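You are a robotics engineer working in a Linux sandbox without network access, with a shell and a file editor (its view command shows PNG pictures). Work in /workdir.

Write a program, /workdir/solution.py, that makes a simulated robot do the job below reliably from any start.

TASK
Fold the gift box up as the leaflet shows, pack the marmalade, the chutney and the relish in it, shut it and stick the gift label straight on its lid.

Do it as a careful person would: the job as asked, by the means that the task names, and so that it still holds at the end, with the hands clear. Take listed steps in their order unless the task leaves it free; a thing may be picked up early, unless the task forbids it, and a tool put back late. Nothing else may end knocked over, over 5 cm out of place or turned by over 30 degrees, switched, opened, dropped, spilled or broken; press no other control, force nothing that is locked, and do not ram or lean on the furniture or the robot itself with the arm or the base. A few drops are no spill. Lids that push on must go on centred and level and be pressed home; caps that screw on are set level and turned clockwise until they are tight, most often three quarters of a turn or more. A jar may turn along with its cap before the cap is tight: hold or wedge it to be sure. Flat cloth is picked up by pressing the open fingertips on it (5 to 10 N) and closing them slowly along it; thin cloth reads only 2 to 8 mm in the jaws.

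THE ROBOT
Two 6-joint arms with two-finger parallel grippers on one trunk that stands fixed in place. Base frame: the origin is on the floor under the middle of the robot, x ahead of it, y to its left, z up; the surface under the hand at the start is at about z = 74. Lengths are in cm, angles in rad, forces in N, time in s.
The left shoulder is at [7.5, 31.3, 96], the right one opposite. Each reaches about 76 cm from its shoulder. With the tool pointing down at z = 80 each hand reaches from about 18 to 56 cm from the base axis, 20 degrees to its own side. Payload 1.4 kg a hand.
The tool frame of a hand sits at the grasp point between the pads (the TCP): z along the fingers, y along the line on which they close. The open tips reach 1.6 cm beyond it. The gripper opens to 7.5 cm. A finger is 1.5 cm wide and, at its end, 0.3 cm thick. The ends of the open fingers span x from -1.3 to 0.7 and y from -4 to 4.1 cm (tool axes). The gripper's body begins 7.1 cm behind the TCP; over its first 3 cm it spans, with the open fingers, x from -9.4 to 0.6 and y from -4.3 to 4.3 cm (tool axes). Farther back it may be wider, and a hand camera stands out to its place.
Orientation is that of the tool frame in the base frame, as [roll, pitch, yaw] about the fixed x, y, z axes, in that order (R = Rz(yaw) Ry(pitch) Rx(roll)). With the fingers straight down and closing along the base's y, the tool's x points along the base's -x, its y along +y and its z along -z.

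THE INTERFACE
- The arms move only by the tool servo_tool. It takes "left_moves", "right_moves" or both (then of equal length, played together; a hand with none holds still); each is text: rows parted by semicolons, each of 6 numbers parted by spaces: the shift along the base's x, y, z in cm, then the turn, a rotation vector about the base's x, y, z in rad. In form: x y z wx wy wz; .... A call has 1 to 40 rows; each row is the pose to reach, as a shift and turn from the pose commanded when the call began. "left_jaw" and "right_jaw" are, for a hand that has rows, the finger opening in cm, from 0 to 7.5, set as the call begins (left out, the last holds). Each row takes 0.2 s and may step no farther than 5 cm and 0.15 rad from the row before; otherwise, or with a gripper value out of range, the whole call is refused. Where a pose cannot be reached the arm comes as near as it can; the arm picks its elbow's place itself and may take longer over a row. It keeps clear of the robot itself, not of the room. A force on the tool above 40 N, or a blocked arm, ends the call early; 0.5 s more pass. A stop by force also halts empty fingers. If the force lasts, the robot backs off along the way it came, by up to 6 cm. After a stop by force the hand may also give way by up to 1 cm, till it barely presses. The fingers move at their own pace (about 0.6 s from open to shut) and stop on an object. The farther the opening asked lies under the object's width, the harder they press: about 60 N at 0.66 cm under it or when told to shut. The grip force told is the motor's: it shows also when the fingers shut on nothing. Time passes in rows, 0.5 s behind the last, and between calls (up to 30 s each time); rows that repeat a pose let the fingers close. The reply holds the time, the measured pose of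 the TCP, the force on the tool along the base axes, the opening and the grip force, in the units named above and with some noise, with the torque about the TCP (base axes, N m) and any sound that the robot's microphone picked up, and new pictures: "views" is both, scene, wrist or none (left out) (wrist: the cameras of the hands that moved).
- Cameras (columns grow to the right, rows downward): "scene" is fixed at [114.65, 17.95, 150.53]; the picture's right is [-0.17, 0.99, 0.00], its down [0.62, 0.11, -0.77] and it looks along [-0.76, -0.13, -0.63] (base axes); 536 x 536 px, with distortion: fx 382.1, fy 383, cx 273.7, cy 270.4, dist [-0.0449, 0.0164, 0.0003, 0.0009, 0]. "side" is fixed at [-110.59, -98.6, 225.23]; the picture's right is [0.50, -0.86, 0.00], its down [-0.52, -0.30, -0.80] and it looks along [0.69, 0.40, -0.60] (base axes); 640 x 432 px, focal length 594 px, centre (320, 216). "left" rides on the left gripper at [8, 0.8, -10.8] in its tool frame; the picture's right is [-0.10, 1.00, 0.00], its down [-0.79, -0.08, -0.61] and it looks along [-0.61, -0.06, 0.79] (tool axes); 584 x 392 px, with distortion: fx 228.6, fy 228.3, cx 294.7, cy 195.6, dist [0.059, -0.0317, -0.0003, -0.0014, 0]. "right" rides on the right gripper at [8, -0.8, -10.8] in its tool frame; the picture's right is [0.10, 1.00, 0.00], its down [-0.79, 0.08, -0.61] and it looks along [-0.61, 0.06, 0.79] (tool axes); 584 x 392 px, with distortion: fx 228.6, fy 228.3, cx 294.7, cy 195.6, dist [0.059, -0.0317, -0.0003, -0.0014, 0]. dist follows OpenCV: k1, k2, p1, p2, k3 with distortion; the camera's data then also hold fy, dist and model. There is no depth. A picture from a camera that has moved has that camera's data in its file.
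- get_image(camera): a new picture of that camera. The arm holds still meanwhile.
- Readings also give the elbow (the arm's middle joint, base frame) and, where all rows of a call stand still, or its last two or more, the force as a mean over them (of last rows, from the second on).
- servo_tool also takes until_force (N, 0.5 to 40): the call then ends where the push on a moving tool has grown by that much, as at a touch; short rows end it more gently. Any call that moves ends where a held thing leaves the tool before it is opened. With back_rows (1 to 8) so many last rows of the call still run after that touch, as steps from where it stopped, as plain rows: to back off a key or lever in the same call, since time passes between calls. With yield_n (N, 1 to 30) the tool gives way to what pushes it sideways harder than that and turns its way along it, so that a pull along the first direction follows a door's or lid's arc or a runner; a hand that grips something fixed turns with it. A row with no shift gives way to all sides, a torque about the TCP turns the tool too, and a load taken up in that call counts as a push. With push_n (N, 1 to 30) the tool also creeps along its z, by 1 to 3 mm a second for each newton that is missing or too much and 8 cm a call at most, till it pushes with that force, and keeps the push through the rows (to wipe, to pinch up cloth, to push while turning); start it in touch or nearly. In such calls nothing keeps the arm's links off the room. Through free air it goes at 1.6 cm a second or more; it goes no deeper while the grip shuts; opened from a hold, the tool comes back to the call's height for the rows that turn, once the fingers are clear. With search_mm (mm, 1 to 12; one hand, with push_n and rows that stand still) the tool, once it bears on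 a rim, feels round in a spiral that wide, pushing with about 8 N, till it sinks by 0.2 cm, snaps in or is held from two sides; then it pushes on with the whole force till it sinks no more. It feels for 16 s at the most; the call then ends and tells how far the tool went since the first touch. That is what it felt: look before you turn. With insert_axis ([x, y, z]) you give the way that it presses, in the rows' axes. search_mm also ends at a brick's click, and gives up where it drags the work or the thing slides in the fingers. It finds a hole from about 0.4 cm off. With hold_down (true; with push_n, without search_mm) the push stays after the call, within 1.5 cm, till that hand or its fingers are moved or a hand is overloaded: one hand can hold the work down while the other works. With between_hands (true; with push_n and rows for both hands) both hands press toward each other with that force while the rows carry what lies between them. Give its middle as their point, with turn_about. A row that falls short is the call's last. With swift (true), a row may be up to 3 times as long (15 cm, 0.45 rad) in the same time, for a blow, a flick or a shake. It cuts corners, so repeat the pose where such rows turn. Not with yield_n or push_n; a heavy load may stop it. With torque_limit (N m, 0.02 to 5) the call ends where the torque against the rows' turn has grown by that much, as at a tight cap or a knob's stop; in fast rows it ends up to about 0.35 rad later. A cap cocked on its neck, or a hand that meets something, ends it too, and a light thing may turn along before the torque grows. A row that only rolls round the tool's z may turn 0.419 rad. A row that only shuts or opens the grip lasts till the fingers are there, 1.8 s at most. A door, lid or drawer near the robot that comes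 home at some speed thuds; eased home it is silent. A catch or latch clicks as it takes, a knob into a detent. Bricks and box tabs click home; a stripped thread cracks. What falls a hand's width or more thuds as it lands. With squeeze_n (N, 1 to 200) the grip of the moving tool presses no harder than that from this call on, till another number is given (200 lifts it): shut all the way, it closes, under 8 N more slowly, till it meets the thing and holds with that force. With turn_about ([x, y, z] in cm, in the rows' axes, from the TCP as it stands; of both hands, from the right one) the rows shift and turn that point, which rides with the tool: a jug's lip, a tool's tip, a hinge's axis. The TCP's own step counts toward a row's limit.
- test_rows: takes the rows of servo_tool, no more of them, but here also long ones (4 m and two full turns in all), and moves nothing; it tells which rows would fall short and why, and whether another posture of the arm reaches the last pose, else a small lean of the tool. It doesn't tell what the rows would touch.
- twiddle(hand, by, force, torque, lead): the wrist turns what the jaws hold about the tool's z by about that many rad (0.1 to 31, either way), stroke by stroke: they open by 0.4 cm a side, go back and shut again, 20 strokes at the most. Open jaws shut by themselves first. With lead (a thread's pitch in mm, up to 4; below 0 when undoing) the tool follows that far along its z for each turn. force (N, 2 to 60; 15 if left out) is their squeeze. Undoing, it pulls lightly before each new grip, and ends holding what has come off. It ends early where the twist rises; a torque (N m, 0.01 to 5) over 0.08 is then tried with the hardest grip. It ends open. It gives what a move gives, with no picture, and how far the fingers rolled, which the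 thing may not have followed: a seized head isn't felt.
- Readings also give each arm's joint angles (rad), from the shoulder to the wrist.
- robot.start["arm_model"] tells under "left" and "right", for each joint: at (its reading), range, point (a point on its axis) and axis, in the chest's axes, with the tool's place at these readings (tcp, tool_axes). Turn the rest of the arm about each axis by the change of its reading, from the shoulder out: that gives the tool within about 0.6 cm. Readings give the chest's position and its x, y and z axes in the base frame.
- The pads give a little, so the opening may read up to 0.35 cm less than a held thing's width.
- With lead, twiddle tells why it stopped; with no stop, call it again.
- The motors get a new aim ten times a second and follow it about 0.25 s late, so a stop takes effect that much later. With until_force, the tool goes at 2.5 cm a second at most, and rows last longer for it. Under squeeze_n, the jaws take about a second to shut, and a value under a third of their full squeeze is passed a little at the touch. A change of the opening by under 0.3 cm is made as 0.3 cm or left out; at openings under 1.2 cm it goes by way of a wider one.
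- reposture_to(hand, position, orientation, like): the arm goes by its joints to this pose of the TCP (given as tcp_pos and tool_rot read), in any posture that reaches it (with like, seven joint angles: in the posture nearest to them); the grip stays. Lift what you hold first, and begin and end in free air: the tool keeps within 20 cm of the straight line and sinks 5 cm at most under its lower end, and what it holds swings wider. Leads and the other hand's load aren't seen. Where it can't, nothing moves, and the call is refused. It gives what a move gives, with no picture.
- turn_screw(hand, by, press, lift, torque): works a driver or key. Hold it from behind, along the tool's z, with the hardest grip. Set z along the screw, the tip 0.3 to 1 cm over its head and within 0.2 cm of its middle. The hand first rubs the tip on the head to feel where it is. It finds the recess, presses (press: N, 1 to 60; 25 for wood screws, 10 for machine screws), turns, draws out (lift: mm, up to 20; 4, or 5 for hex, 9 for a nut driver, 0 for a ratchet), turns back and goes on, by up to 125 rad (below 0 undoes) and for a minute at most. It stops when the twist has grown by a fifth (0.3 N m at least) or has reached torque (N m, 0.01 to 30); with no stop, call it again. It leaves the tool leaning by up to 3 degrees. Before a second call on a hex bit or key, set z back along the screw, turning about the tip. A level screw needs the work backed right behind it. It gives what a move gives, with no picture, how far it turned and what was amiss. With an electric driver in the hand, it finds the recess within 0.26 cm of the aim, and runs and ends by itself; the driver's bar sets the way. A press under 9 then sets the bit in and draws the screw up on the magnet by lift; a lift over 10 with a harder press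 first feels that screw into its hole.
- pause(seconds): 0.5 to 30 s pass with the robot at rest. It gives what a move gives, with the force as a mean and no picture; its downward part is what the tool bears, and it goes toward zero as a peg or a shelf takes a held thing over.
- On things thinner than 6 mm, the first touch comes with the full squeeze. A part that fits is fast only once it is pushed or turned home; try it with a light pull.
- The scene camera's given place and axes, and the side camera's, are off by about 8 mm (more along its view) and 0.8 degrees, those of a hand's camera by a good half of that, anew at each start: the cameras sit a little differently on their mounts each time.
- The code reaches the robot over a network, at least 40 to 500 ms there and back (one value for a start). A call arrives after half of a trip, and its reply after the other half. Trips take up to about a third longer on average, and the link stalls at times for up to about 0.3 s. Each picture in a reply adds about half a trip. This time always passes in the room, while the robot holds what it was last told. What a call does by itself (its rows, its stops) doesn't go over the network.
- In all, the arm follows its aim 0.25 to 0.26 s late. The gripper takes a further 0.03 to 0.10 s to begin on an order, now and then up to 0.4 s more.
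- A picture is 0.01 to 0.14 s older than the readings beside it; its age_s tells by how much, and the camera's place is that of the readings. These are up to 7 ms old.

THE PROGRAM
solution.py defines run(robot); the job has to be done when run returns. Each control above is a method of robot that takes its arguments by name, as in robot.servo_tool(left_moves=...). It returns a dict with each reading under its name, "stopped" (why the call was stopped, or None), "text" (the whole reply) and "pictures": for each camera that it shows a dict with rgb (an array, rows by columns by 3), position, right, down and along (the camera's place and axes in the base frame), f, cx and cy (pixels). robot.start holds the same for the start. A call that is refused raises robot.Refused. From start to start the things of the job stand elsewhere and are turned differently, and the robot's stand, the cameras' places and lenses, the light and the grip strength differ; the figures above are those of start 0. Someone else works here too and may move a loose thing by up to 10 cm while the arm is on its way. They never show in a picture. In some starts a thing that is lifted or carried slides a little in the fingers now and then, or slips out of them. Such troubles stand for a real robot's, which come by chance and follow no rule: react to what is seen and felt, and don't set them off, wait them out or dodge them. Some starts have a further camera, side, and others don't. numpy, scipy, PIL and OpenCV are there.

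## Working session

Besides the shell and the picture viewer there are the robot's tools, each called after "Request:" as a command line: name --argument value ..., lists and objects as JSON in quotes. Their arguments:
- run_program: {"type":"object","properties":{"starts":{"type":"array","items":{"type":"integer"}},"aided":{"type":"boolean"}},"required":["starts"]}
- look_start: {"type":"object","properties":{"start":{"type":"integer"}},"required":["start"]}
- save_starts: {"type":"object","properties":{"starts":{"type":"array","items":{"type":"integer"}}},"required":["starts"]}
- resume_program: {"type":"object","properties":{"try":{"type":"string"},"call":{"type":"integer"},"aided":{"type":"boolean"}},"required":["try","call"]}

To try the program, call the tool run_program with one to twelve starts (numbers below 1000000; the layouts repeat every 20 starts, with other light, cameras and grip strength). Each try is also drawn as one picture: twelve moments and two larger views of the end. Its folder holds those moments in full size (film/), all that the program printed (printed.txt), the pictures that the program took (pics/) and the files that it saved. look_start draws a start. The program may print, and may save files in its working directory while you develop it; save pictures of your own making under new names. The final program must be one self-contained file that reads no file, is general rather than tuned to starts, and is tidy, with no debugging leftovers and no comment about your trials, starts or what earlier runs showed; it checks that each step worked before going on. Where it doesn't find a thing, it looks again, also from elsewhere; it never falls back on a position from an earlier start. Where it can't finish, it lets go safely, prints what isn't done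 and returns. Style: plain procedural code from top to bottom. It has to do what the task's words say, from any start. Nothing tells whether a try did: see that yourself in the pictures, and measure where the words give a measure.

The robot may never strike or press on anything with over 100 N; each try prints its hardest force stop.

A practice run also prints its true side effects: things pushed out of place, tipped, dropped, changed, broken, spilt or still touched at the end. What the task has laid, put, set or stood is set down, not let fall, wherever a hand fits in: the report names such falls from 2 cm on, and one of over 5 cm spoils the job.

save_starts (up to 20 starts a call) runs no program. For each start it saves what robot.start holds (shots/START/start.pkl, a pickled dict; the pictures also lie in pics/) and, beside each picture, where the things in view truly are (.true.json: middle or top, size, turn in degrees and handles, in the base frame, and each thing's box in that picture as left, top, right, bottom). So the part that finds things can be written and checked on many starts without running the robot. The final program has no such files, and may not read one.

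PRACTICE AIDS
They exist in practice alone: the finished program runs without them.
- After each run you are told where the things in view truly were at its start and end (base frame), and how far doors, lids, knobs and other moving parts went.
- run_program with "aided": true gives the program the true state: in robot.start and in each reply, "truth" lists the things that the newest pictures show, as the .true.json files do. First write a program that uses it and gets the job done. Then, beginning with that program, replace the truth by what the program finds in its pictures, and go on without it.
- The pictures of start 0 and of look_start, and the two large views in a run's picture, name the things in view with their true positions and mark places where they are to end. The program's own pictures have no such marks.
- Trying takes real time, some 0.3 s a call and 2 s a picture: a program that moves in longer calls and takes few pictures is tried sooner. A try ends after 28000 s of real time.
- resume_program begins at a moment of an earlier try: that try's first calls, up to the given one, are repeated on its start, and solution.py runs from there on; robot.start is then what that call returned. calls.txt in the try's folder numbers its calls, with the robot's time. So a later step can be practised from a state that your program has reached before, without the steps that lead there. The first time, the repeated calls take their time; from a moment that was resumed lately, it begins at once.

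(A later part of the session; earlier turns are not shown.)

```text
truly, at the start (base frame, cm): gift box middle [26.5, -10.5, 74.1], turned -57.0 degrees; marmalade middle [30.4, 32.7, 76.7], turned -153.0 degrees; gift box inside top [26.8, -10.3, 74.3], turned -57.0 degrees; chutney middle [35.3, 26.1, 76.7], turned -144.0 degrees; relish middle [40.2, 19.5, 76.7], turned -135.0 degrees; gift label middle [25.3, -48.1, 81.5], turned -62.0 degrees; gift box left lid wing middle [35.2, 8.4, 74.1], turned to 0.0 degrees (shut 90.0, open 0.0); gift box left back ear middle [27.3, 4.3, 74.1], turned to 0.0 degrees (shut 90.0, open 0.0); gift box right outer wall middle [33.6, -21.5, 74.1], turned to -0.0 degrees (shut 90.0, open 0.0); gift box left outer wall middle [19.3, 0.5, 74.1], turned to -0.0 degrees (shut 90.0, open 0.0); gift box lid middle [41.3, -0.9, 74.1], turned to -0.0 degrees (shut 90.0, open 0.0); gift box left wall top middle [17.4, 3.5, 74.1], turned to 0.0 degrees (shut 90.0, open 0.0); gift box back wall middle [34.0, -5.6, 74.1], turned to -0.0 degrees (shut 90.0, open 0.0); gift box left inner wall middle [15.5, 6.5, 74.1], turned to 0.0 degrees (shut 90.0, open 0.0); gift box front wall middle [19.1, -15.3, 74.1], turned to 0.0 degrees (shut 90.0, open 0.0); gift box right back ear middle [40.4, -15.8, 74.1], turned to 0.0 degrees (shut 90.0, open 0.0)
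truly, at the end (base frame, cm): gift box middle [41.5, -15.8, 74.2], turned -90.0 degrees; marmalade middle [30.4, 32.7, 76.7], turned -153.0 degrees; gift box inside top [41.9, -15.8, 74.3], turned -90.0 degrees; chutney middle [35.3, 26.1, 76.7], turned -144.0 degrees; relish middle [40.2, 19.5, 76.7], turned -135.0 degrees; gift label middle [25.3, -48.1, 81.5], turned -62.0 degrees; label feeder middle [28.9, -46.2, 77.7], turned -62.0 degrees; gift box right front ear middle [37.0, -25.1, 78.0], turned to 92.0 degrees (shut 90.0, open 0.0); gift box right inner wall middle [41.3, -35.9, 74.9], turned to 13.3 degrees (shut 90.0, open 0.0); jar tray middle [35.3, 26.1, 74.6], turned -144.0 degrees; gift box right wall top middle [41.3, -32.4, 74.2], turned to 0.8 degrees (shut 90.0, open 0.0); gift box right outer wall middle [41.4, -28.9, 74.2], turned to -0.0 degrees (shut 90.0, open 0.0); gift box right back ear middle [46.1, -25.5, 78.0], turned to 85.2 degrees (shut 90.0, open 0.0); gift box right lid wing middle [53.8, -27.0, 83.9], turned to 0.1 degrees (shut 90.0, open 0.0); gift box front wall middle [34.7, -15.7, 77.2], turned to 69.3 degrees (shut 90.0, open 0.0); gift box lid middle [53.9, -15.8, 83.9], turned to -19.5 degrees (shut 90.0, open 0.0)
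truly, parts that move: gift box left lid wing turns from 90 (shut) to 0 (open) degrees: 0 at the start, -0.1 to 0 on the way, -0.1 at the end; gift box left back ear turns from 90 (shut) to 0 (open) degrees: 0 at the start, -1.3 to 154.8 on the way, 82 at the end; gift box right outer wall turns from 90 (shut) to 0 (open) degrees: -0 at the start, -0.1 to 2.2 on the way, -0 at the end; gift box left outer wall turns from 90 (shut) to 0 (open) degrees: -0 at the start, -0.1 to 90.4 on the way, 50.7 at the end; gift box lid turns from 90 (shut) to 0 (open) degrees: -0 at the start, -44.7 to 9.5 on the way, -19.5 at the end; gift box left wall top turns from 90 (shut) to 0 (open) degrees: 0 at the start, -1.8 to 14.9 on the way, 1.4 at the end; gift box back wall turns from 90 (shut) to 0 (open) degrees: -0 at the start, -0 to 114 on the way, 83.6 at the end; gift box left inner wall turns from 90 (shut) to 0 (open) degrees: 0 at the start, -0.1 to 53.6 on the way, 26.5 at the end
Not done: folding the box, packing the jars, shutting the box, sticking the label on straight (there is no room on the table to go on).
real 3749 cpu 451 jobs 26

start 113: the program ran to its end; ended at 1695 s after 709 calls; force stops 0; side effects: none; picture: runs/117_start113/film.png
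truly, at the start (base frame, cm): gift box middle [34.3, -11.3, 74.1], turned -110.0 degrees; marmalade middle [59.9, 27.4, 76.7], turned 163.0 degrees; gift box inside top [34.7, -11.4, 74.3], turned -110.0 degrees; chutney middle [58.7, 19.2, 76.7], turned 172.0 degrees; relish middle [57.6, 11.1, 76.7], turned -179.0 degrees; gift label middle [36.0, -45.7, 81.5], turned -113.0 degrees; gift box right outer wall middle [29.7, -23.5, 74.1], turned to -0.0 degrees (shut 90.0, open 0.0); gift box right back ear middle [38.3, -25.6, 74.1], turned to 0.0 degrees (shut 90.0, open 0.0); gift box back wall middle [42.7, -14.4, 74.1], turned to -0.0 degrees (shut 90.0, open 0.0); gift box right wall top middle [28.5, -26.9, 74.1], turned to 0.0 degrees (shut 90.0, open 0.0); gift box right front ear middle [21.9, -19.5, 74.1], turned to -0.0 degrees (shut 90.0, open 0.0); gift box front wall middle [26.0, -8.2, 74.1], turned to 0.0 degrees (shut 90.0, open 0.0); gift box right inner wall middle [27.3, -30.2, 74.1], turned to 0.0 degrees (shut 90.0, open 0.0); gift box right lid wing middle [47.0, -27.8, 74.1], turned to 0.0 degrees (shut 90.0, open 0.0); gift box lid middle [50.8, -17.4, 74.1], turned to -0.0 degrees (shut 90.0, open 0.0); gift box left back ear middle [46.7, -3.1, 74.1], turned to 0.0 degrees (shut 90.0, open 0.0)
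truly, at the end (base frame, cm): gift label middle [38.8, -4.1, 80.6], turned -78.0 degrees; label feeder middle [39.7, -47.3, 77.7], turned -113.0 degrees; gift box right wall top middle [40.3, -11.5, 80.6], turned to 91.9 degrees (shut 90.0, open 0.0); gift box right outer wall middle [40.4, -11.8, 77.4], turned to 89.6 degrees (shut 90.0, open 0.0); gift box right inner wall middle [40.2, -11.1, 77.4], turned to 87.5 degrees (shut 90.0, open 0.0); gift box right lid wing middle [40.1, -10.1, 78.1], turned to 103.2 degrees (shut 90.0, open 0.0); gift box left wall top middle [36.4, 7.2, 80.6], turned to 90.9 degrees (shut 90.0, open 0.0); gift box left outer wall middle [36.4, 7.5, 77.4], turned to 89.6 degrees (shut 90.0, open 0.0); gift box left inner wall middle [36.5, 6.8, 77.4], turned to 88.5 degrees (shut 90.0, open 0.0); gift box left lid wing middle [36.8, 5.9, 78.1], turned to 103.2 degrees (shut 90.0, open 0.0); gift box front wall middle [32.8, -3.3, 77.4], turned to 89.2 degrees (shut 90.0, open 0.0); gift box tuck flap middle [33.1, -3.2, 77.3], turned to 88.4 degrees (shut 90.0, open 0.0); gift box lid middle [38.4, -2.1, 80.4], turned to 91.3 degrees (shut 90.0, open 0.0); jar tray middle [58.7, 19.2, 74.6], turned 172.0 degrees; gift box back wall middle [43.8, -1.0, 77.4], turned to 91.2 degrees (shut 90.0, open 0.0)
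truly, parts that move: gift box right outer wall turns from 90 (shut) to 0 (open) degrees: -0 at the start, -0 to 90.4 on the way, 89.6 at the end; gift box right back ear turns from 90 (shut) to 0 (open) degrees: 0 at the start, -1.3 to 157.9 on the way, 89.5 at the end; gift box back wall turns from 90 (shut) to 0 (open) degrees: -0 at the start, -0.1 to 91.3 on the way, 91.2 at the end; gift box right wall top turns from 90 (shut) to 0 (open) degrees: 0 at the start, -0.6 to 98.5 on the way, 91.9 at the end; gift box right front ear turns from 90 (shut) to 0 (open) degrees: -0 at the start, -3.4 to 171.5 on the way, 89.5 at the end; gift box front wall turns from 90 (shut) to 0 (open) degrees: 0 at the start, 0 to 136.4 on the way, 89.2 at the end; gift box right inner wall turns from 90 (shut) to 0 (open) degrees: 0 at the start, 0 to 101.2 on the way, 87.5 at the end; gift box right lid wing turns from 90 (shut) to 0 (open) degrees: 0 at the start, 0 to 172 on the way, 103.2 at the end
real 4756 cpu 242 jobs 36

start 102: the program ran to its end; ended at 1730 s after 881 calls; force stops 4, the hardest at 84 N; side effects: jam label is still touched; picture: runs/117_start102/film.png
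truly, at the start (base frame, cm): gift box middle [25.9, -12.7, 74.1], turned -66.0 degrees; marmalade middle [29.7, 15.3, 76.7], turned -39.0 degrees; gift box inside top [26.3, -12.6, 74.3], turned -66.0 degrees; chutney middle [33.9, 22.4, 76.7], turned -30.0 degrees; relish middle [38.0, 29.5, 76.7], turned -21.0 degrees; gift label middle [35.0, -54.4, 81.5], turned -122.0 degrees; gift box right back ear middle [38.8, -20.2, 74.1], turned to 0.0 degrees (shut 90.0, open 0.0); gift box back wall middle [34.1, -9.1, 74.1], turned to -0.0 degrees (shut 90.0, open 0.0); gift box right outer wall middle [31.2, -24.7, 74.1], turned to -0.0 degrees (shut 90.0, open 0.0); gift box right wall top middle [32.7, -28.0, 74.1], turned to 0.0 degrees (shut 90.0, open 0.0); gift box right lid wing middle [46.6, -15.8, 74.1], turned to 0.0 degrees (shut 90.0, open 0.0); gift box lid middle [42.1, -5.6, 74.1], turned to -0.0 degrees (shut 90.0, open 0.0); gift box right inner wall middle [34.1, -31.2, 74.1], turned to 0.0 degrees (shut 90.0, open 0.0); gift box right front ear middle [22.7, -27.2, 74.1], turned to -0.0 degrees (shut 90.0, open 0.0); gift box left back ear middle [29.1, 1.8, 74.1], turned to 0.0 degrees (shut 90.0, open 0.0); gift box left inner wall middle [17.8, 5.8, 74.1], turned to 0.0 degrees (shut 90.0, open 0.0)
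truly, at the end (base frame, cm): gift label middle [40.8, -9.5, 92.4], turned 59.0 degrees; gift box left wall top middle [41.3, 6.7, 80.7], turned to 79.7 degrees (shut 90.0, open 0.0); gift box right wall top middle [44.7, -12.1, 80.6], turned to 92.1 degrees (shut 90.0, open 0.0); gift box left lid wing middle [41.7, 5.4, 78.1], turned to 103.2 degrees (shut 90.0, open 0.0); gift box left inner wall middle [41.4, 6.3, 77.6], turned to 99.6 degrees (shut 90.0, open 0.0); gift box left outer wall middle [41.2, 7.0, 77.4], turned to 89.7 degrees (shut 90.0, open 0.0); gift box lid middle [43.0, -2.7, 80.4], turned to 91.5 degrees (shut 90.0, open 0.0); gift box right lid wing middle [44.5, -10.7, 78.1], turned to 103.2 degrees (shut 90.0, open 0.0); gift box right inner wall middle [44.6, -11.7, 77.4], turned to 87.3 degrees (shut 90.0, open 0.0); gift box right outer wall middle [44.7, -12.4, 77.4], turned to 89.6 degrees (shut 90.0, open 0.0); gift box back wall middle [48.5, -1.7, 77.4], turned to 91.0 degrees (shut 90.0, open 0.0); gift box front wall middle [37.4, -3.7, 77.4], turned to 89.4 degrees (shut 90.0, open 0.0); gift box tuck flap middle [37.7, -3.6, 77.3], turned to 88.1 degrees (shut 90.0, open 0.0); jar tray middle [33.9, 22.4, 74.6], turned -30.0 degrees; gift box leaflet middle [68.7, -18.9, 87.3], turned -90.0 degrees
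truly, parts that move: gift box right back ear turns from 90 (shut) to 0 (open) degrees: 0 at the start, -1 to 158.4 on the way, 89.5 at the end; gift box back wall turns from 90 (shut) to 0 (open) degrees: -0 at the start, -0.1 to 92.4 on the way, 91 at the end; gift box right outer wall turns from 90 (shut) to 0 (open) degrees: -0 at the start, -0.7 to 90.4 on the way, 89.6 at the end; gift box right wall top turns from 90 (shut) to 0 (open) degrees: 0 at the start, -4.5 to 98.3 on the way, 92.1 at the end; gift box right lid wing turns from 90 (shut) to 0 (open) degrees: 0 at the start, 0 to 172 on the way, 103.2 at the end; gift box lid turns from 90 (shut) to 0 (open) degrees: -0 at the start, -54.2 to 91.5 on the way, 91.5 at the end; gift box right inner wall turns from 90 (shut) to 0 (open) degrees: 0 at the start, 0 to 103.3 on the way, 87.3 at the end; gift box right front ear turns from 90 (shut) to 0 (open) degrees: -0 at the start, -7.9 to 163.8 on the way, 89.5 at the end
GAVE UP  ['move_label r ', 'TROUBLE the label is not to be found']
real 5227 cpu 187 jobs 46

start 115: the program ran to its end; ended at 1496 s after 777 calls; force stops 0; side effects: none; picture: runs/117_start115/film.png
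truly, at the start (base frame, cm): gift box middle [27.1, -14.3, 74.1], turned -84.0 degrees; marmalade middle [51.4, 4.2, 76.7], turned -50.0 degrees; gift box inside top [27.5, -14.3, 74.3], turned -84.0 degrees; chutney middle [56.8, 10.4, 76.7], turned -41.0 degrees; relish middle [62.2, 16.6, 76.7], turned -32.0 degrees; gift label middle [24.3, -63.2, 81.5], turned -93.0 degrees; gift box right outer wall middle [28.5, -27.3, 74.1], turned to -0.0 degrees (shut 90.0, open 0.0); gift box right wall top middle [28.9, -30.9, 74.1], turned to 0.0 degrees (shut 90.0, open 0.0); gift box right back ear middle [37.1, -25.2, 74.1], turned to 0.0 degrees (shut 90.0, open 0.0); gift box right inner wall middle [29.3, -34.4, 74.1], turned to 0.0 degrees (shut 90.0, open 0.0); gift box right front ear middle [19.7, -27.2, 74.1], turned to -0.0 degrees (shut 90.0, open 0.0); gift box right lid wing middle [45.8, -23.4, 74.1], turned to 0.0 degrees (shut 90.0, open 0.0); gift box back wall middle [35.9, -13.3, 74.1], turned to -0.0 degrees (shut 90.0, open 0.0); gift box front wall middle [18.2, -15.3, 74.1], turned to 0.0 degrees (shut 90.0, open 0.0); gift box lid middle [44.6, -12.3, 74.1], turned to -0.0 degrees (shut 90.0, open 0.0); gift box left back ear middle [34.4, -1.4, 74.1], turned to 0.0 degrees (shut 90.0, open 0.0)
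truly, at the end (base frame, cm): gift label middle [35.7, -15.0, 80.6], turned -78.0 degrees; gift box right wall top middle [37.1, -21.7, 80.6], turned to 91.8 degrees (shut 90.0, open 0.0); gift box right outer wall middle [37.2, -22.0, 77.4], turned to 89.6 degrees (shut 90.0, open 0.0); gift box right inner wall middle [37.0, -21.3, 77.4], turned to 87.6 degrees (shut 90.0, open 0.0); gift box right lid wing middle [36.9, -20.3, 78.1], turned to 103.2 degrees (shut 90.0, open 0.0); gift box lid middle [35.1, -12.4, 80.4], turned to 91.2 degrees (shut 90.0, open 0.0); gift box front wall middle [29.5, -13.6, 77.4], turned to 89.2 degrees (shut 90.0, open 0.0); gift box tuck flap middle [29.8, -13.5, 77.3], turned to 88.4 degrees (shut 90.0, open 0.0); label feeder middle [28.4, -63.4, 77.7], turned -93.0 degrees; gift box back wall middle [40.5, -11.2, 77.4], turned to 91.2 degrees (shut 90.0, open 0.0); gift box left wall top middle [33.0, -3.1, 80.7], turned to 88.8 degrees (shut 90.0, open 0.0); gift box left lid wing middle [33.4, -4.4, 78.1], turned to 103.2 degrees (shut 90.0, open 0.0); gift box left inner wall middle [33.1, -3.4, 77.5], turned to 90.5 degrees (shut 90.0, open 0.0); gift box left outer wall middle [33.0, -2.7, 77.4], turned to 89.6 degrees (shut 90.0, open 0.0); gift box leaflet middle [68.4, -31.7, 87.3], turned -100.0 degrees
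truly, parts that move: gift box right outer wall turns from 90 (shut) to 0 (open) degrees: -0 at the start, -0.1 to 90.5 on the way, 89.6 at the end; gift box right wall top turns from 90 (shut) to 0 (open) degrees: 0 at the start, 0 to 98.8 on the way, 91.8 at the end; gift box right back ear turns from 90 (shut) to 0 (open) degrees: 0 at the start, -8.4 to 157.8 on the way, 89.5 at the end; gift box right inner wall turns from 90 (shut) to 0 (open) degrees: 0 at the start, 0 to 106.4 on the way, 87.6 at the end; gift box right front ear turns from 90 (shut) to 0 (open) degrees: -0 at the start, -4.9 to 172 on the way, 89.5 at the end; gift box right lid wing turns from 90 (shut) to 0 (open) degrees: 0 at the start, 0 to 172 on the way, 103.2 at the end; gift box back wall turns from 90 (shut) to 0 (open) degrees: -0 at the start, -0 to 105.1 on the way, 91.2 at the end; gift box front wall turns from 90 (shut) to 0 (open) degrees: 0 at the start, 0 to 137.4 on the way, 89.2 at the end
real 4500 cpu 160 jobs 32

start 117: the program ran to its end; ended at 1534 s after 642 calls; force stops 0; side effects: none; picture: runs/117_start117/film.png
truly, at the start (base frame, cm): gift box middle [42.2, -15.8, 74.1], turned -94.0 degrees; marmalade middle [56.8, 11.1, 76.7], turned 46.0 degrees; gift box inside top [42.6, -15.8, 74.3], turned -94.0 degrees; chutney middle [50.1, 15.8, 76.7], turned 55.0 degrees; relish middle [43.5, 20.6, 76.7], turned 64.0 degrees; gift label middle [40.4, -52.9, 81.5], turned -121.0 degrees; gift box front wall middle [33.4, -15.1, 74.1], turned to 0.0 degrees (shut 90.0, open 0.0); gift box right front ear middle [32.6, -27.1, 74.1], turned to -0.0 degrees (shut 90.0, open 0.0); gift box right outer wall middle [41.2, -28.9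, 74.1], turned to -0.0 degrees (shut 90.0, open 0.0); gift box left front ear middle [34.4, -3.2, 74.1], turned to -0.0 degrees (shut 90.0, open 0.0); gift box right wall top middle [40.9, -32.4, 74.1], turned to 0.0 degrees (shut 90.0, open 0.0); gift box back wall middle [51.1, -16.5, 74.1], turned to -0.0 degrees (shut 90.0, open 0.0); gift box left outer wall middle [43.2, -2.7, 74.1], turned to -0.0 degrees (shut 90.0, open 0.0); gift box right back ear middle [50.0, -28.4, 74.1], turned to 0.0 degrees (shut 90.0, open 0.0); gift box right inner wall middle [40.7, -36.0, 74.1], turned to 0.0 degrees (shut 90.0, open 0.0); gift box left wall top middle [43.5, 0.8, 74.1], turned to 0.0 degrees (shut 90.0, open 0.0)
truly, at the end (base frame, cm): gift label middle [37.7, -3.7, 80.6], turned -89.0 degrees; label feeder middle [43.9, -55.0, 77.7], turned -121.0 degrees; gift box right wall top middle [37.8, -10.3, 80.6], turned to 92.2 degrees (shut 90.0, open 0.0); gift box left wall top middle [36.9, 8.7, 80.7], turned to 88.5 degrees (shut 90.0, open 0.0); gift box right outer wall middle [37.9, -10.7, 77.4], turned to 89.6 degrees (shut 90.0, open 0.0); gift box right inner wall middle [37.8, -10.0, 77.4], turned to 87.1 degrees (shut 90.0, open 0.0); gift box left outer wall middle [36.8, 9.0, 77.4], turned to 89.6 degrees (shut 90.0, open 0.0); gift box right lid wing middle [37.9, -9.0, 78.1], turned to 103.2 degrees (shut 90.0, open 0.0); gift box left inner wall middle [36.9, 8.3, 77.5], turned to 90.8 degrees (shut 90.0, open 0.0); gift box left lid wing middle [37.0, 7.3, 78.1], turned to 103.2 degrees (shut 90.0, open 0.0); jar tray middle [50.1, 15.9, 74.6], turned 55.0 degrees; gift box lid middle [37.4, -0.8, 80.4], turned to 91.3 degrees (shut 90.0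, open 0.0); gift box front wall middle [31.7, -1.1, 77.4], turned to 89.3 degrees (shut 90.0, open 0.0); gift box tuck flap middle [32.0, -1.1, 77.3], turned to 88.3 degrees (shut 90.0, open 0.0); gift box back wall middle [42.9, -0.6, 77.4], turned to 91.1 degrees (shut 90.0, open 0.0)
truly, parts that move: gift box front wall turns from 90 (shut) to 0 (open) degrees: 0 at the start, 0 to 139 on the way, 89.3 at the end; gift box right front ear turns from 90 (shut) to 0 (open) degrees: -0 at the start, -7.7 to 166.1 on the way, 89.5 at the end; gift box right outer wall turns from 90 (shut) to 0 (open) degrees: -0 at the start, -0 to 90.4 on the way, 89.6 at the end; gift box left front ear turns from 90 (shut) to 0 (open) degrees: -0 at the start, -7.7 to 169.8 on the way, 89.5 at the end; gift box right wall top turns from 90 (shut) to 0 (open) degrees: 0 at the start, -1.3 to 98.8 on the way, 92.2 at the end; gift box back wall turns from 90 (shut) to 0 (open) degrees: -0 at the start, -0.5 to 91.2 on the way, 91.1 at the end; gift box left outer wall turns from 90 (shut) to 0 (open) degrees: -0 at the start, -0 to 90.5 on the way, 89.6 at the end; gift box right back ear turns from 90 (shut) to 0 (open) degrees: 0 at the start, -1.3 to 157.9 on the way, 89.5 at the end
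real 4401 cpu 183 jobs 27

start 100: the program ran to its end; ended at 1397 s after 698 calls; force stops 0; side effects: none; picture: runs/117_start100/film.png
truly, at the start (base frame, cm): gift box middle [30.9, -8.1, 74.1], turned -78.0 degrees; marmalade middle [43.5, 37.0, 76.7], turned -167.0 degrees; gift box inside top [31.3, -8.0, 74.3], turned -78.0 degrees; chutney middle [46.7, 29.4, 76.7], turned -158.0 degrees; relish middle [49.8, 21.9, 76.7], turned -149.0 degrees; gift label middle [39.3, -45.5, 81.5], turned -129.0 degrees; gift box front wall middle [22.3, -10.0, 74.1], turned to 0.0 degrees (shut 90.0, open 0.0); gift box right outer wall middle [33.8, -20.9, 74.1], turned to -0.0 degrees (shut 90.0, open 0.0); gift box right front ear middle [25.0, -21.7, 74.1], turned to -0.0 degrees (shut 90.0, open 0.0); gift box back wall middle [39.7, -6.1, 74.1], turned to -0.0 degrees (shut 90.0, open 0.0); gift box right wall top middle [34.5, -24.4, 74.1], turned to 0.0 degrees (shut 90.0, open 0.0); gift box right back ear middle [42.1, -17.9, 74.1], turned to 0.0 degrees (shut 90.0, open 0.0); gift box right inner wall middle [35.3, -27.8, 74.1], turned to 0.0 degrees (shut 90.0, open 0.0); gift box left outer wall middle [28.1, 4.7, 74.1], turned to -0.0 degrees (shut 90.0, open 0.0); gift box left front ear middle [19.8, 1.8, 74.1], turned to -0.0 degrees (shut 90.0, open 0.0); gift box left back ear middle [36.9, 5.5, 74.1], turned to 0.0 degrees (shut 90.0, open 0.0)
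truly, at the end (base frame, cm): gift box middle [38.6, 0.7, 74.1], turned -80.0 degrees; gift label middle [39.2, -2.4, 80.6], turned -82.0 degrees; label feeder middle [42.4, -48.1, 77.7], turned -129.0 degrees; jar tray middle [46.7, 29.4, 74.6], turned -157.0 degrees; gift box left wall top middle [36.9, 10.1, 80.6], turned to 90.5 degrees (shut 90.0, open 0.0); gift box left outer wall middle [36.9, 10.4, 77.4], turned to 89.6 degrees (shut 90.0, open 0.0); gift box left inner wall middle [37.0, 9.7, 77.4], turned to 88.8 degrees (shut 90.0, open 0.0); gift box right wall top middle [40.2, -8.7, 80.6], turned to 91.3 degrees (shut 90.0, open 0.0); gift box left lid wing middle [37.3, 8.8, 78.1], turned to 103.2 degrees (shut 90.0, open 0.0); gift box right outer wall middle [40.2, -9.0, 77.4], turned to 89.6 degrees (shut 90.0, open 0.0); gift box right inner wall middle [40.1, -8.3, 77.4], turned to 88.1 degrees (shut 90.0, open 0.0); gift box right lid wing middle [40.1, -7.3, 78.1], turned to 103.2 degrees (shut 90.0, open 0.0); gift box lid middle [38.6, 0.7, 80.4], turned to 91.3 degrees (shut 90.0, open 0.0); gift box front wall middle [33.0, -0.2, 77.4], turned to 89.3 degrees (shut 90.0, open 0.0); gift box tuck flap middle [33.3, -0.2, 77.3], turned to 88.3 degrees (shut 90.0, open 0.0); gift box back wall middle [44.1, 1.7, 77.4], turned to 91.1 degrees (shut 90.0, open 0.0)
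truly, parts that move: gift box front wall turns from 90 (shut) to 0 (open) degrees: 0 at the start, 0 to 138 on the way, 89.3 at the end; gift box right outer wall turns from 90 (shut) to 0 (open) degrees: -0 at the start, -0.1 to 90.4 on the way, 89.6 at the end; gift box right front ear turns from 90 (shut) to 0 (open) degrees: -0 at the start, -6.1 to 164.9 on the way, 89.5 at the end; gift box back wall turns from 90 (shut) to 0 (open) degrees: -0 at the start, -0.5 to 92.4 on the way, 91.1 at the end; gift box right wall top turns from 90 (shut) to 0 (open) degrees: 0 at the start, 0 to 99.1 on the way, 91.3 at the end; gift box right back ear turns from 90 (shut) to 0 (open) degrees: 0 at the start, -1.3 to 157.6 on the way, 89.5 at the end; gift box right inner wall turns from 90 (shut) to 0 (open) degrees: 0 at the start, -0.1 to 102.8 on the way, 88.1 at the end; gift box left outer wall turns from 90 (shut) to 0 (open) degrees: -0 at the start, -0 to 90.4 on the way, 89.6 at the end
real 4182 cpu 145 jobs 28

start 107: the program ran to its end; ended at 1327 s after 691 calls; force stops 0; side effects: none; picture: runs/117_start107/film.png
truly, at the start (base frame, cm): gift box middle [32.6, -5.0, 74.1], turned -103.0 degrees; marmalade middle [63.6, 24.0, 76.7], turned 83.0 degrees; gift box inside top [32.9, -5.1, 74.3], turned -103.0 degrees; chutney middle [55.4, 23.7, 76.7], turned 92.0 degrees; relish middle [47.2, 23.3, 76.7], turned 101.0 degrees; gift label middle [34.1, -43.8, 81.5], turned -104.0 degrees; gift box right back ear middle [38.3, -18.7, 74.1], turned to 0.0 degrees (shut 90.0, open 0.0); gift box right outer wall middle [29.6, -17.8, 74.1], turned to -0.0 degrees (shut 90.0, open 0.0); gift box right wall top middle [28.7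, -21.3, 74.1], turned to 0.0 degrees (shut 90.0, open 0.0); gift box right inner wall middle [27.9, -24.7, 74.1], turned to 0.0 degrees (shut 90.0, open 0.0); gift box back wall middle [41.2, -7.1, 74.1], turned to -0.0 degrees (shut 90.0, open 0.0); gift box right lid wing middle [47.2, -19.9, 74.1], turned to 0.0 degrees (shut 90.0, open 0.0); gift box right front ear middle [21.3, -14.7, 74.1], turned to -0.0 degrees (shut 90.0, open 0.0); gift box lid middle [49.7, -9.1, 74.1], turned to -0.0 degrees (shut 90.0, open 0.0); gift box front wall middle [23.9, -3.0, 74.1], turned to 0.0 degrees (shut 90.0, open 0.0); gift box left back ear middle [43.8, 4.6, 74.1], turned to 0.0 degrees (shut 90.0, open 0.0)
truly, at the end (base frame, cm): gift box middle [42.9, 5.5, 74.1], turned -91.0 degrees; gift label middle [43.5, 2.9, 80.6], turned -92.0 degrees; label feeder middle [38.0, -44.8, 77.7], turned -104.0 degrees; gift box left wall top middle [43.1, 15.0, 80.7], turned to 89.9 degrees (shut 90.0, open 0.0); gift box left outer wall middle [43.2, 15.3, 77.4], turned to 89.6 degrees (shut 90.0, open 0.0); gift box left inner wall middle [43.1, 14.6, 77.5], turned to 89.5 degrees (shut 90.0, open 0.0); gift box left lid wing middle [43.2, 13.6, 78.1], turned to 103.2 degrees (shut 90.0, open 0.0); jar tray middle [55.5, 24.0, 74.6], turned 91.0 degrees; gift box front wall middle [37.2, 5.6, 77.4], turned to 89.3 degrees (shut 90.0, open 0.0); gift box lid middle [43.0, 5.5, 80.4], turned to 91.3 degrees (shut 90.0, open 0.0); gift box tuck flap middle [37.5, 5.6, 77.3], turned to 88.3 degrees (shut 90.0, open 0.0); gift box right wall top middle [42.7, -4.0, 80.6], turned to 92.3 degrees (shut 90.0, open 0.0); gift box right outer wall middle [42.7, -4.4, 77.4], turned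 to 89.6 degrees (shut 90.0, open 0.0); gift box right inner wall middle [42.7, -3.7, 77.4], turned to 87.0 degrees (shut 90.0, open 0.0); gift box right lid wing middle [42.9, -2.7, 78.1], turned to 103.2 degrees (shut 90.0, open 0.0); gift box back wall middle [48.5, 5.3, 77.4], turned to 91.1 degrees (shut 90.0, open 0.0)
truly, parts that move: gift box right back ear turns from 90 (shut) to 0 (open) degrees: 0 at the start, -1.3 to 162.2 on the way, 89.5 at the end; gift box right outer wall turns from 90 (shut) to 0 (open) degrees: -0 at the start, -0.1 to 90.5 on the way, 89.6 at the end; gift box right wall top turns from 90 (shut) to 0 (open) degrees: 0 at the start, -0.6 to 96.9 on the way, 92.3 at the end; gift box right inner wall turns from 90 (shut) to 0 (open) degrees: 0 at the start, 0 to 107 on the way, 87 at the end; gift box back wall turns from 90 (shut) to 0 (open) degrees: -0 at the start, -0 to 112.8 on the way, 91.1 at the end; gift box right lid wing turns from 90 (shut) to 0 (open) degrees: 0 at the start, 0 to 172 on the way, 103.2 at the end; gift box right front ear turns from 90 (shut) to 0 (open) degrees: -0 at the start, -0.5 to 165.3 on the way, 89.5 at the end; gift box lid turns from 90 (shut) to 0 (open) degrees: -0 at the start, -45.8 to 91.3 on the way, 91.3 at the end
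real 3898 cpu 141 jobs 28

start 111: the program ran to its end; ended at 1385 s after 730 calls; force stops 0; side effects: none; picture: runs/117_start111/film.png
truly, at the start (base frame, cm): gift box middle [37.4, -3.3, 74.1], turned -101.0 degrees; marmalade middle [34.5, 32.2, 76.7], turned -95.0 degrees; gift box inside top [37.8, -3.4, 74.3], turned -101.0 degrees; chutney middle [42.7, 32.8, 76.7], turned -86.0 degrees; relish middle [50.9, 33.3, 76.7], turned -77.0 degrees; gift label middle [40.7, -38.0, 81.5], turned -62.0 degrees; gift box right front ear middle [26.5, -13.3, 74.1], turned to -0.0 degrees (shut 90.0, open 0.0); gift box right outer wall middle [34.8, -16.1, 74.1], turned to -0.0 degrees (shut 90.0, open 0.0); gift box front wall middle [28.7, -1.5, 74.1], turned to 0.0 degrees (shut 90.0, open 0.0); gift box right wall top middle [34.1, -19.6, 74.1], turned to 0.0 degrees (shut 90.0, open 0.0); gift box right back ear middle [43.6, -16.8, 74.1], turned to 0.0 degrees (shut 90.0, open 0.0); gift box right inner wall middle [33.4, -23.1, 74.1], turned to 0.0 degrees (shut 90.0, open 0.0); gift box back wall middle [46.2, -5.0, 74.1], turned to -0.0 degrees (shut 90.0, open 0.0); gift box left front ear middle [31.2, 10.2, 74.1], turned to -0.0 degrees (shut 90.0, open 0.0); gift box left outer wall middle [40.0, 9.6, 74.1], turned to -0.0 degrees (shut 90.0, open 0.0); gift box right lid wing middle [52.5, -17.7, 74.1], turned to 0.0 degrees (shut 90.0, open 0.0)
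truly, at the end (base frame, cm): gift box middle [42.9, 0.1, 74.1], turned -74.0 degrees; gift label middle [43.8, -2.4, 80.6], turned -75.0 degrees; label feeder middle [44.3, -36.1, 77.7], turned -62.0 degrees; jar tray middle [42.7, 32.7, 74.6], turned -86.0 degrees; gift box left wall top middle [40.4, 9.3, 80.6], turned to 90.4 degrees (shut 90.0, open 0.0); gift box left outer wall middle [40.3, 9.6, 77.4], turned to 89.6 degrees (shut 90.0, open 0.0); gift box left inner wall middle [40.5, 8.9, 77.4], turned to 88.9 degrees (shut 90.0, open 0.0); gift box right wall top middle [45.5, -9.1, 80.6], turned to 90.7 degrees (shut 90.0, open 0.0); gift box left lid wing middle [40.9, 8.0, 78.1], turned to 103.2 degrees (shut 90.0, open 0.0); gift box right outer wall middle [45.5, -9.4, 77.4], turned to 89.6 degrees (shut 90.0, open 0.0); gift box right inner wall middle [45.4, -8.7, 77.4], turned to 88.7 degrees (shut 90.0, open 0.0); gift box right lid wing middle [45.2, -7.7, 78.1], turned to 103.2 degrees (shut 90.0, open 0.0); gift box front wall middle [37.4, -1.4, 77.4], turned to 89.3 degrees (shut 90.0, open 0.0); gift box tuck flap middle [37.7, -1.4, 77.3], turned to 88.3 degrees (shut 90.0, open 0.0); gift box lid middle [42.9, 0.1, 80.4], turned to 91.3 degrees (shut 90.0, open 0.0)
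truly, parts that move: gift box right front ear turns from 90 (shut) to 0 (open) degrees: -0 at the start, -4.2 to 161 on the way, 89.5 at the end; gift box right outer wall turns from 90 (shut) to 0 (open) degrees: -0 at the start, -0.1 to 90.5 on the way, 89.6 at the end; gift box front wall turns from 90 (shut) to 0 (open) degrees: 0 at the start, 0 to 136.9 on the way, 89.3 at the end; gift box right wall top turns from 90 (shut) to 0 (open) degrees: 0 at the start, -0.9 to 94.2 on the way, 90.7 at the end; gift box right back ear turns from 90 (shut) to 0 (open) degrees: 0 at the start, -1.3 to 155.7 on the way, 89.5 at the end; gift box right inner wall turns from 90 (shut) to 0 (open) degrees: 0 at the start, 0 to 126.5 on the way, 88.7 at the end; gift box back wall turns from 90 (shut) to 0 (open) degrees: -0 at the start, -0.1 to 91.2 on the way, 91.1 at the end; gift box left front ear turns from 90 (shut) to 0 (open) degrees: -0 at the start, -4.2 to 169.3 on the way, 89.5 at the end
real 4129 cpu 234 jobs 39

start 119: the program ran to its end; ended at 1453 s after 726 calls; force stops 0; side effects: none; picture: runs/117_start119/film.png
truly, at the start (base frame, cm): gift box middle [31.7, -2.8, 74.1], turned -44.0 degrees; marmalade middle [25.0, 40.2, 76.7], turned -125.0 degrees; gift box inside top [32.0, -2.6, 74.3], turned -44.0 degrees; chutney middle [32.3, 36.6, 76.7], turned -116.0 degrees; relish middle [39.7, 32.9, 76.7], turned -107.0 degrees; gift label middle [45.3, -39.9, 81.5], turned -55.0 degrees; gift box left lid wing middle [36.1, 17.6, 74.1], turned to 0.0 degrees (shut 90.0, open 0.0); gift box left back ear middle [29.2, 11.8, 74.1], turned to 0.0 degrees (shut 90.0, open 0.0); gift box front wall middle [25.6, -9.2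, 74.1], turned to 0.0 degrees (shut 90.0, open 0.0); jar tray middle [32.3, 36.6, 74.6], turned -116.0 degrees; gift box left front ear middle [17.0, -0.8, 74.1], turned to -0.0 degrees (shut 90.0, open 0.0); gift box left outer wall middle [22.3, 6.3, 74.1], turned to -0.0 degrees (shut 90.0, open 0.0); gift box lid middle [44.0, 9.8, 74.1], turned to -0.0 degrees (shut 90.0, open 0.0); gift box back wall middle [37.9, 3.6, 74.1], turned to -0.0 degrees (shut 90.0, open 0.0); gift box right front ear middle [34.3, -17.5, 74.1], turned to -0.0 degrees (shut 90.0, open 0.0); gift box tuck flap middle [49.8, 15.8, 74.1], turned to -0.0 degrees (shut 90.0, open 0.0)
truly, at the end (base frame, cm): gift box middle [44.3, 6.2, 74.1], turned -95.0 degrees; marmalade middle [45.1, 1.0, 76.4], turned 94.0 degrees; chutney middle [42.7, 5.7, 76.4], turned -178.0 degrees; relish middle [46.1, 11.0, 76.4], turned -102.0 degrees; gift label middle [45.3, -39.9, 81.5], turned -55.0 degrees; gift box tuck flap middle [38.2, 6.7, 86.9], turned to 43.8 degrees (shut 90.0, open 0.0); gift box left lid wing middle [44.7, 14.4, 82.1], turned to 103.0 degrees (shut 90.0, open 0.0); gift box right lid wing middle [43.4, -1.9, 82.1], turned to 103.0 degrees (shut 90.0, open 0.0); gift box lid middle [45.4, 6.1, 84.0], turned to 51.9 degrees (shut 90.0, open 0.0); gift box left wall top middle [45.1, 15.7, 80.7], turned to 89.3 degrees (shut 90.0, open 0.0); gift box right wall top middle [43.6, -3.3, 80.7], turned to 85.6 degrees (shut 90.0, open 0.0); gift box left inner wall middle [45.0, 15.3, 77.5], turned to 90.1 degrees (shut 90.0, open 0.0); gift box left outer wall middle [45.1, 16.0, 77.4], turned to 89.6 degrees (shut 90.0, open 0.0); gift box right outer wall middle [43.5, -3.6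, 77.4], turned to 89.6 degrees (shut 90.0, open 0.0); gift box front wall middle [38.7, 6.7, 77.4], turned to 90.7 degrees (shut 90.0, open 0.0); gift box back wall middle [49.9, 5.8, 77.4], turned to 91.1 degrees (shut 90.0, open 0.0)
truly, parts that move: gift box left lid wing turns from 90 (shut) to 0 (open) degrees: 0 at the start, 0 to 172 on the way, 103 at the end; gift box left back ear turns from 90 (shut) to 0 (open) degrees: 0 at the start, -1.3 to 150.5 on the way, 89.5 at the end; gift box front wall turns from 90 (shut) to 0 (open) degrees: 0 at the start, 0 to 139.7 on the way, 90.7 at the end; gift box left front ear turns from 90 (shut) to 0 (open) degrees: -0 at the start, -9.7 to 153 on the way, 89.5 at the end; gift box left outer wall turns from 90 (shut) to 0 (open) degrees: -0 at the start, -0.1 to 90.4 on the way, 89.6 at the end; gift box lid turns from 90 (shut) to 0 (open) degrees: -0 at the start, -43.1 to 87 on the way, 51.9 at the end; gift box back wall turns from 90 (shut) to 0 (open) degrees: -0 at the start, -0 to 91.2 on the way, 91.1 at the end; gift box right front ear turns from 90 (shut) to 0 (open) degrees: -0 at the start, -9.7 to 172 on the way, 89.5 at the end
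GAVE UP  ['TROUBLE the box has been moved', 'shut_lid l ']
real 4296 cpu 153 jobs 34
```

```bash
cd /workdir; ./lg 117 103 150 | tail -42; echo; ./lg 117 119 150 | tail -45
```

```text
748 push 1 r 0.60 (6.5 0.7 21.0 z-0+3-8 x-1+8+3)
759 at [3.32 0.83 16.86] lag [-0.03 0.17 -0.34] rot [0. -0. 0.] F [4. -2. 10.] gap 5.03 0.0
770 ## > q0.51 43 -6 6 (0.1 -0.3 1) tuck=47(61)
770 ## 1561s shut_lid l 
770 shut the lid l -0.15 (7.4 1.5 21.1 z+1-6-7 x+1+7-6)
774 glance 0.53 [-0.1 -0.08]
775 at [-4.99 2.21 12.42] lag [0.32 -0.21 0.32] rot [-1. -1. -1.] F [3. -2. 2.] gap 4.56 1.0
775 hold r 0.10 (6.7 -5.9 4.4 z-2+4-8 x-9+0+2)
779 glance 0.41 [0.17 -0.05]
781 at [-4.88 2.5 9.42] lag [1.17 -0.5 1.16] rot [-2. -2. 1.] F [-8. 3. 4.] gap 4.59 2.1
782 at [-5.15 1.02 7.33] lag [0.13 0.98 -0.72] rot [2. 0. 1.] F [0. -3. 2.] gap 4.56 1.6
784 at [-1.26 2.39 6.81] lag [0.3 -0.39 -0.16] rot [-1. -1. -1.] F [-4. 3. 15.] gap 7.17 0.0
793 ## > q0.58 42 -6 2 (-0.9 0.2 -4) lid=53(91) tuck=37(90)
793 ## 1602s shut_lid l 
793 shut the lid l -0.16 (-4.6 1.5 13.9 z+1-4-8 x+1+8-4)
797 glance 0.53 [-0.18 0.2 ]
798 at [-4.66 2.23 10.42] lag [-1.02 -0.23 0.16] rot [-1. 2. -0.] F [-6. 4. 1.] gap 4.58 0.6
798 hold r 0.11 (6.6 -5.9 4.4 z-2+4-8 x-9-0+2)
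802 glance 0.28 [-0.62 -0.08]
804 at [-1.04 2.23 9.69] lag [-3. -0.23 -0.01] rot [-0. 6. -1.] F [-4. 2. 1.] gap 4.56 0.1
805 at [-2.28 2.15 7.53] lag [-2.74 -0.15 -0.92] rot [1. 5. -3.] F [5. -4. 0.] gap 4.56 0.0
807 at [-1.16 2.45 6.88] lag [0.21 -0.45 -0.23] rot [-1. -0. -1.] F [0. 0. 13.] gap 7.18 0.5
816 ## > q0.61 42 -5 -3 (-0.2 0.9 -4) lid=55(91) tuck=32(90)
816 ## 1635s shut_lid l 
816 shut the lid l -0.16 (-4.7 -2.5 14.0 z+1-4-8 x+1+8-4)
821 glance 0.61 [-0.02 0.26]
822 at [-5.26 -2.12 10.29] lag [-0.49 0.12 0.06] rot [-0. 2. 0.] F [-7. 3. 1.] gap 4.58 0.7
822 hold r 0.17 (6.6 -3.9 4.4 z-4+3-7 x+0+8+3)
826 glance 0.37 [0.02 0.23]
828 at [-4.66 -1.76 8.72] lag [0.56 -0.24 0.77] rot [-1. -1. 0.] F [-12. 5. 1.] gap 4.61 2.6
829 at [-4.69 -2.71 7.49] lag [-0.33 0.71 -0.89] rot [2. 1. -0.] F [1. -3. 3.] gap 4.58 1.1
831 at [-1.29 -1.65 6.81] lag [0.34 -0.35 -0.17] rot [-1. -0. -1.] F [-1. 1. 13.] gap 7.2 0.4
840 ## > q0.60 42 -5 -3 (0.1 0.0 0) lid=55(91) tuck=39(90)
840 ## 1678s shut_lid l 
840 shut the lid l -0.16 (-4.7 1.5 12.6 z-2-4-8 x-1+8-4)
844 glance 0.64 [0.06 0.19]
845 at [-5.23 2.21 10.17] lag [-0.57 -0.21 0.04] rot [-0. 1. -0.] F [3. -4. 1.] gap 4.61 0.2
845 hold r 0.07 (6.7 -3.8 4.4 z-1+6-7 x-9-2-1)
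849 glance 0.47 [-1.27 -0.61]
849 ## 1691s TROUBLE the box has been moved
859 ## > q0.60 43 -4 -1 (0.9 0.7 1) tuck=46(85)
859 {'reposture_to': (84, 141), 'servo_tool': (460, 3963), 'left': (82, 127), 'right': (71, 113), 'scene': (87, 150), 'side': (75, 112)}

607 glance 0.56 [-0.2 -0. ]
609 clamp at [5.46 -6.68 13.55] lag [0.19 0.46 0.27] rot [0. -1. 0.] F [-1. -2. 1.] gap 0.49 24.0
611 fold its wing l 1.23 (11.4 12.5 12.8 z+0-9-2 x+0-2+9)
615 glance 0.54 [-0.63 0.31]
617 clamp at [5.43 6.58 12.35] lag [0.22 -0.36 0.47] rot [-0. -0. -0.] F [2. 4. -0.] gap 0.59 24.9
619 push 0 r 0.60 (6.5 1.1 21.6 z+2+5-7 x-8-1-3)
629 at [2.18 1.28 16.54] lag [-0.44 -0.28 -0.5 ] rot [-1. 1. -0.] F [-4. -4. 7.] gap 0.0 43.3
640 ## > q0.49 43 6 10 (1.5 -0.3 5) lid=-5(0) tuck=51(61)
640 ## 1318s shut_lid r 
640 shut the lid r -0.26 (5.7 -1.5 21.2 z+3+4-7 x+2-8-4)
644 glance 0.56 [-0.13 -0.15]
645 at [-5.05 -2.56 12.35] lag [0.38 0.56 0.39] rot [1. -1. 0.] F [3. 2. 2.] gap 3.8 0.0
645 hold l 0.22 (6.6 -0.1 4.4 z-3-4-7 x-2+8-4)
649 glance 0.53 [-0.1 0.07]
651 at [-4.97 -2.64 9.47] lag [1.26 0.64 1.11] rot [2. -2. -1.] F [-9. -2. 3.] gap 3.83 1.1
652 at [-5.01 -2.65 6.74] lag [-0.01 0.65 -0.14] rot [1. -1. 1.] F [-2. -1. 6.] gap 3.83 1.6
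654 at [-2.29 -2. 6.9 ] lag [-0.06 0. -0.28] rot [0. 0. -0.] F [-2. -1. 13.] gap 7.26 0.9
663 ## > q0.56 43 7 11 (0.6 0.2 1) lw=110(104) lid=52(91) tuck=46(90)
663 ## 1367s shut_lid r 
663 shut the lid r -0.16 (-4.4 2.5 13.6 z+1+4-8 x+1-8-4)
668 glance 0.59 [-0.03 -0.26]
669 at [-5.26 1.8 10.56] lag [-0.34 0.2 0.24] rot [1. 1. -0.] F [-7. -3. 0.] gap 4.55 0.2
669 hold l 0.09 (6.7 5.8 4.4 z-2-6-7 x-7+5-2)
673 glance 0.49 [-1.5 0.93]
673 ## 1383s TROUBLE the box has been moved
683 ## > q0.58 44 6 8 (0.9 -0.8 -3) lw=114(110) tuck=50(85)
683 ## 1395s shut_lid l 
683 shut the lid l -0.16 (-4.3 1.5 13.5 z+1-4-8 x+1+8-4)
688 glance 0.53 [-0.1 0.13]
689 at [-5.36 2.26 10.49] lag [-0.19 -0.26 0.41] rot [-1. 0. -0.] F [-6. 3. 1.] gap 4.62 0.8
689 hold r -0.20 (6.7 -1.8 4.4 z+0+6-7 x-9-1-1)
693 glance 0.42 [-1.05 -0.28]
693 ## 1412s TROUBLE the box has been moved
703 ## > q0.59 45 6 6 (0.8 0.2 -2) tuck=50(85)
703 ## 1422s shut_lid l 
703 shut the lid l -0.16 (-4.3 1.5 13.5 z+1-4-8 x+1+8-4)
707 glance 0.51 [-0.1 0.14]
708 at [-5.3 2.25 10.8 ] lag [-0.24 -0.25 0.13] rot [-1. 1. -0.] F [-8. 3. 1.] gap 4.62 0.4
708 hold r -0.09 (6.7 -1.8 4.4 z+0+6-7 x-9-1-1)
712 glance 0.43 [-0.89 -0.22]
714 at [-4.62 2.58 9.12] lag [0.68 -0.58 0.85] rot [-2. -1. -0.] F [-10. 2. 2.] gap 4.65 2.5
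715 at [-5.14 2.88 6.7 ] lag [0.12 -0.88 -0.09] rot [-2. -0. -1.] F [1. 0. 4.] gap 4.62 0.9
717 at [-1.2 2.25 6.75] lag [0.25 -0.25 -0.1 ] rot [-0. -0. -0.] F [-2. 1. 11.] gap 7.23 0.6
726 ## > q0.60 44 6 -5 (-0.8 0.0 -11) lw=107(111) lid=54(91) rw=110(105) tuck=43(90)
726 {'reposture_to': (68, 117), 'servo_tool': (393, 3577), 'left': (73, 118), 'right': (60, 96), 'scene': (73, 129), 'side': (59, 87)}
```

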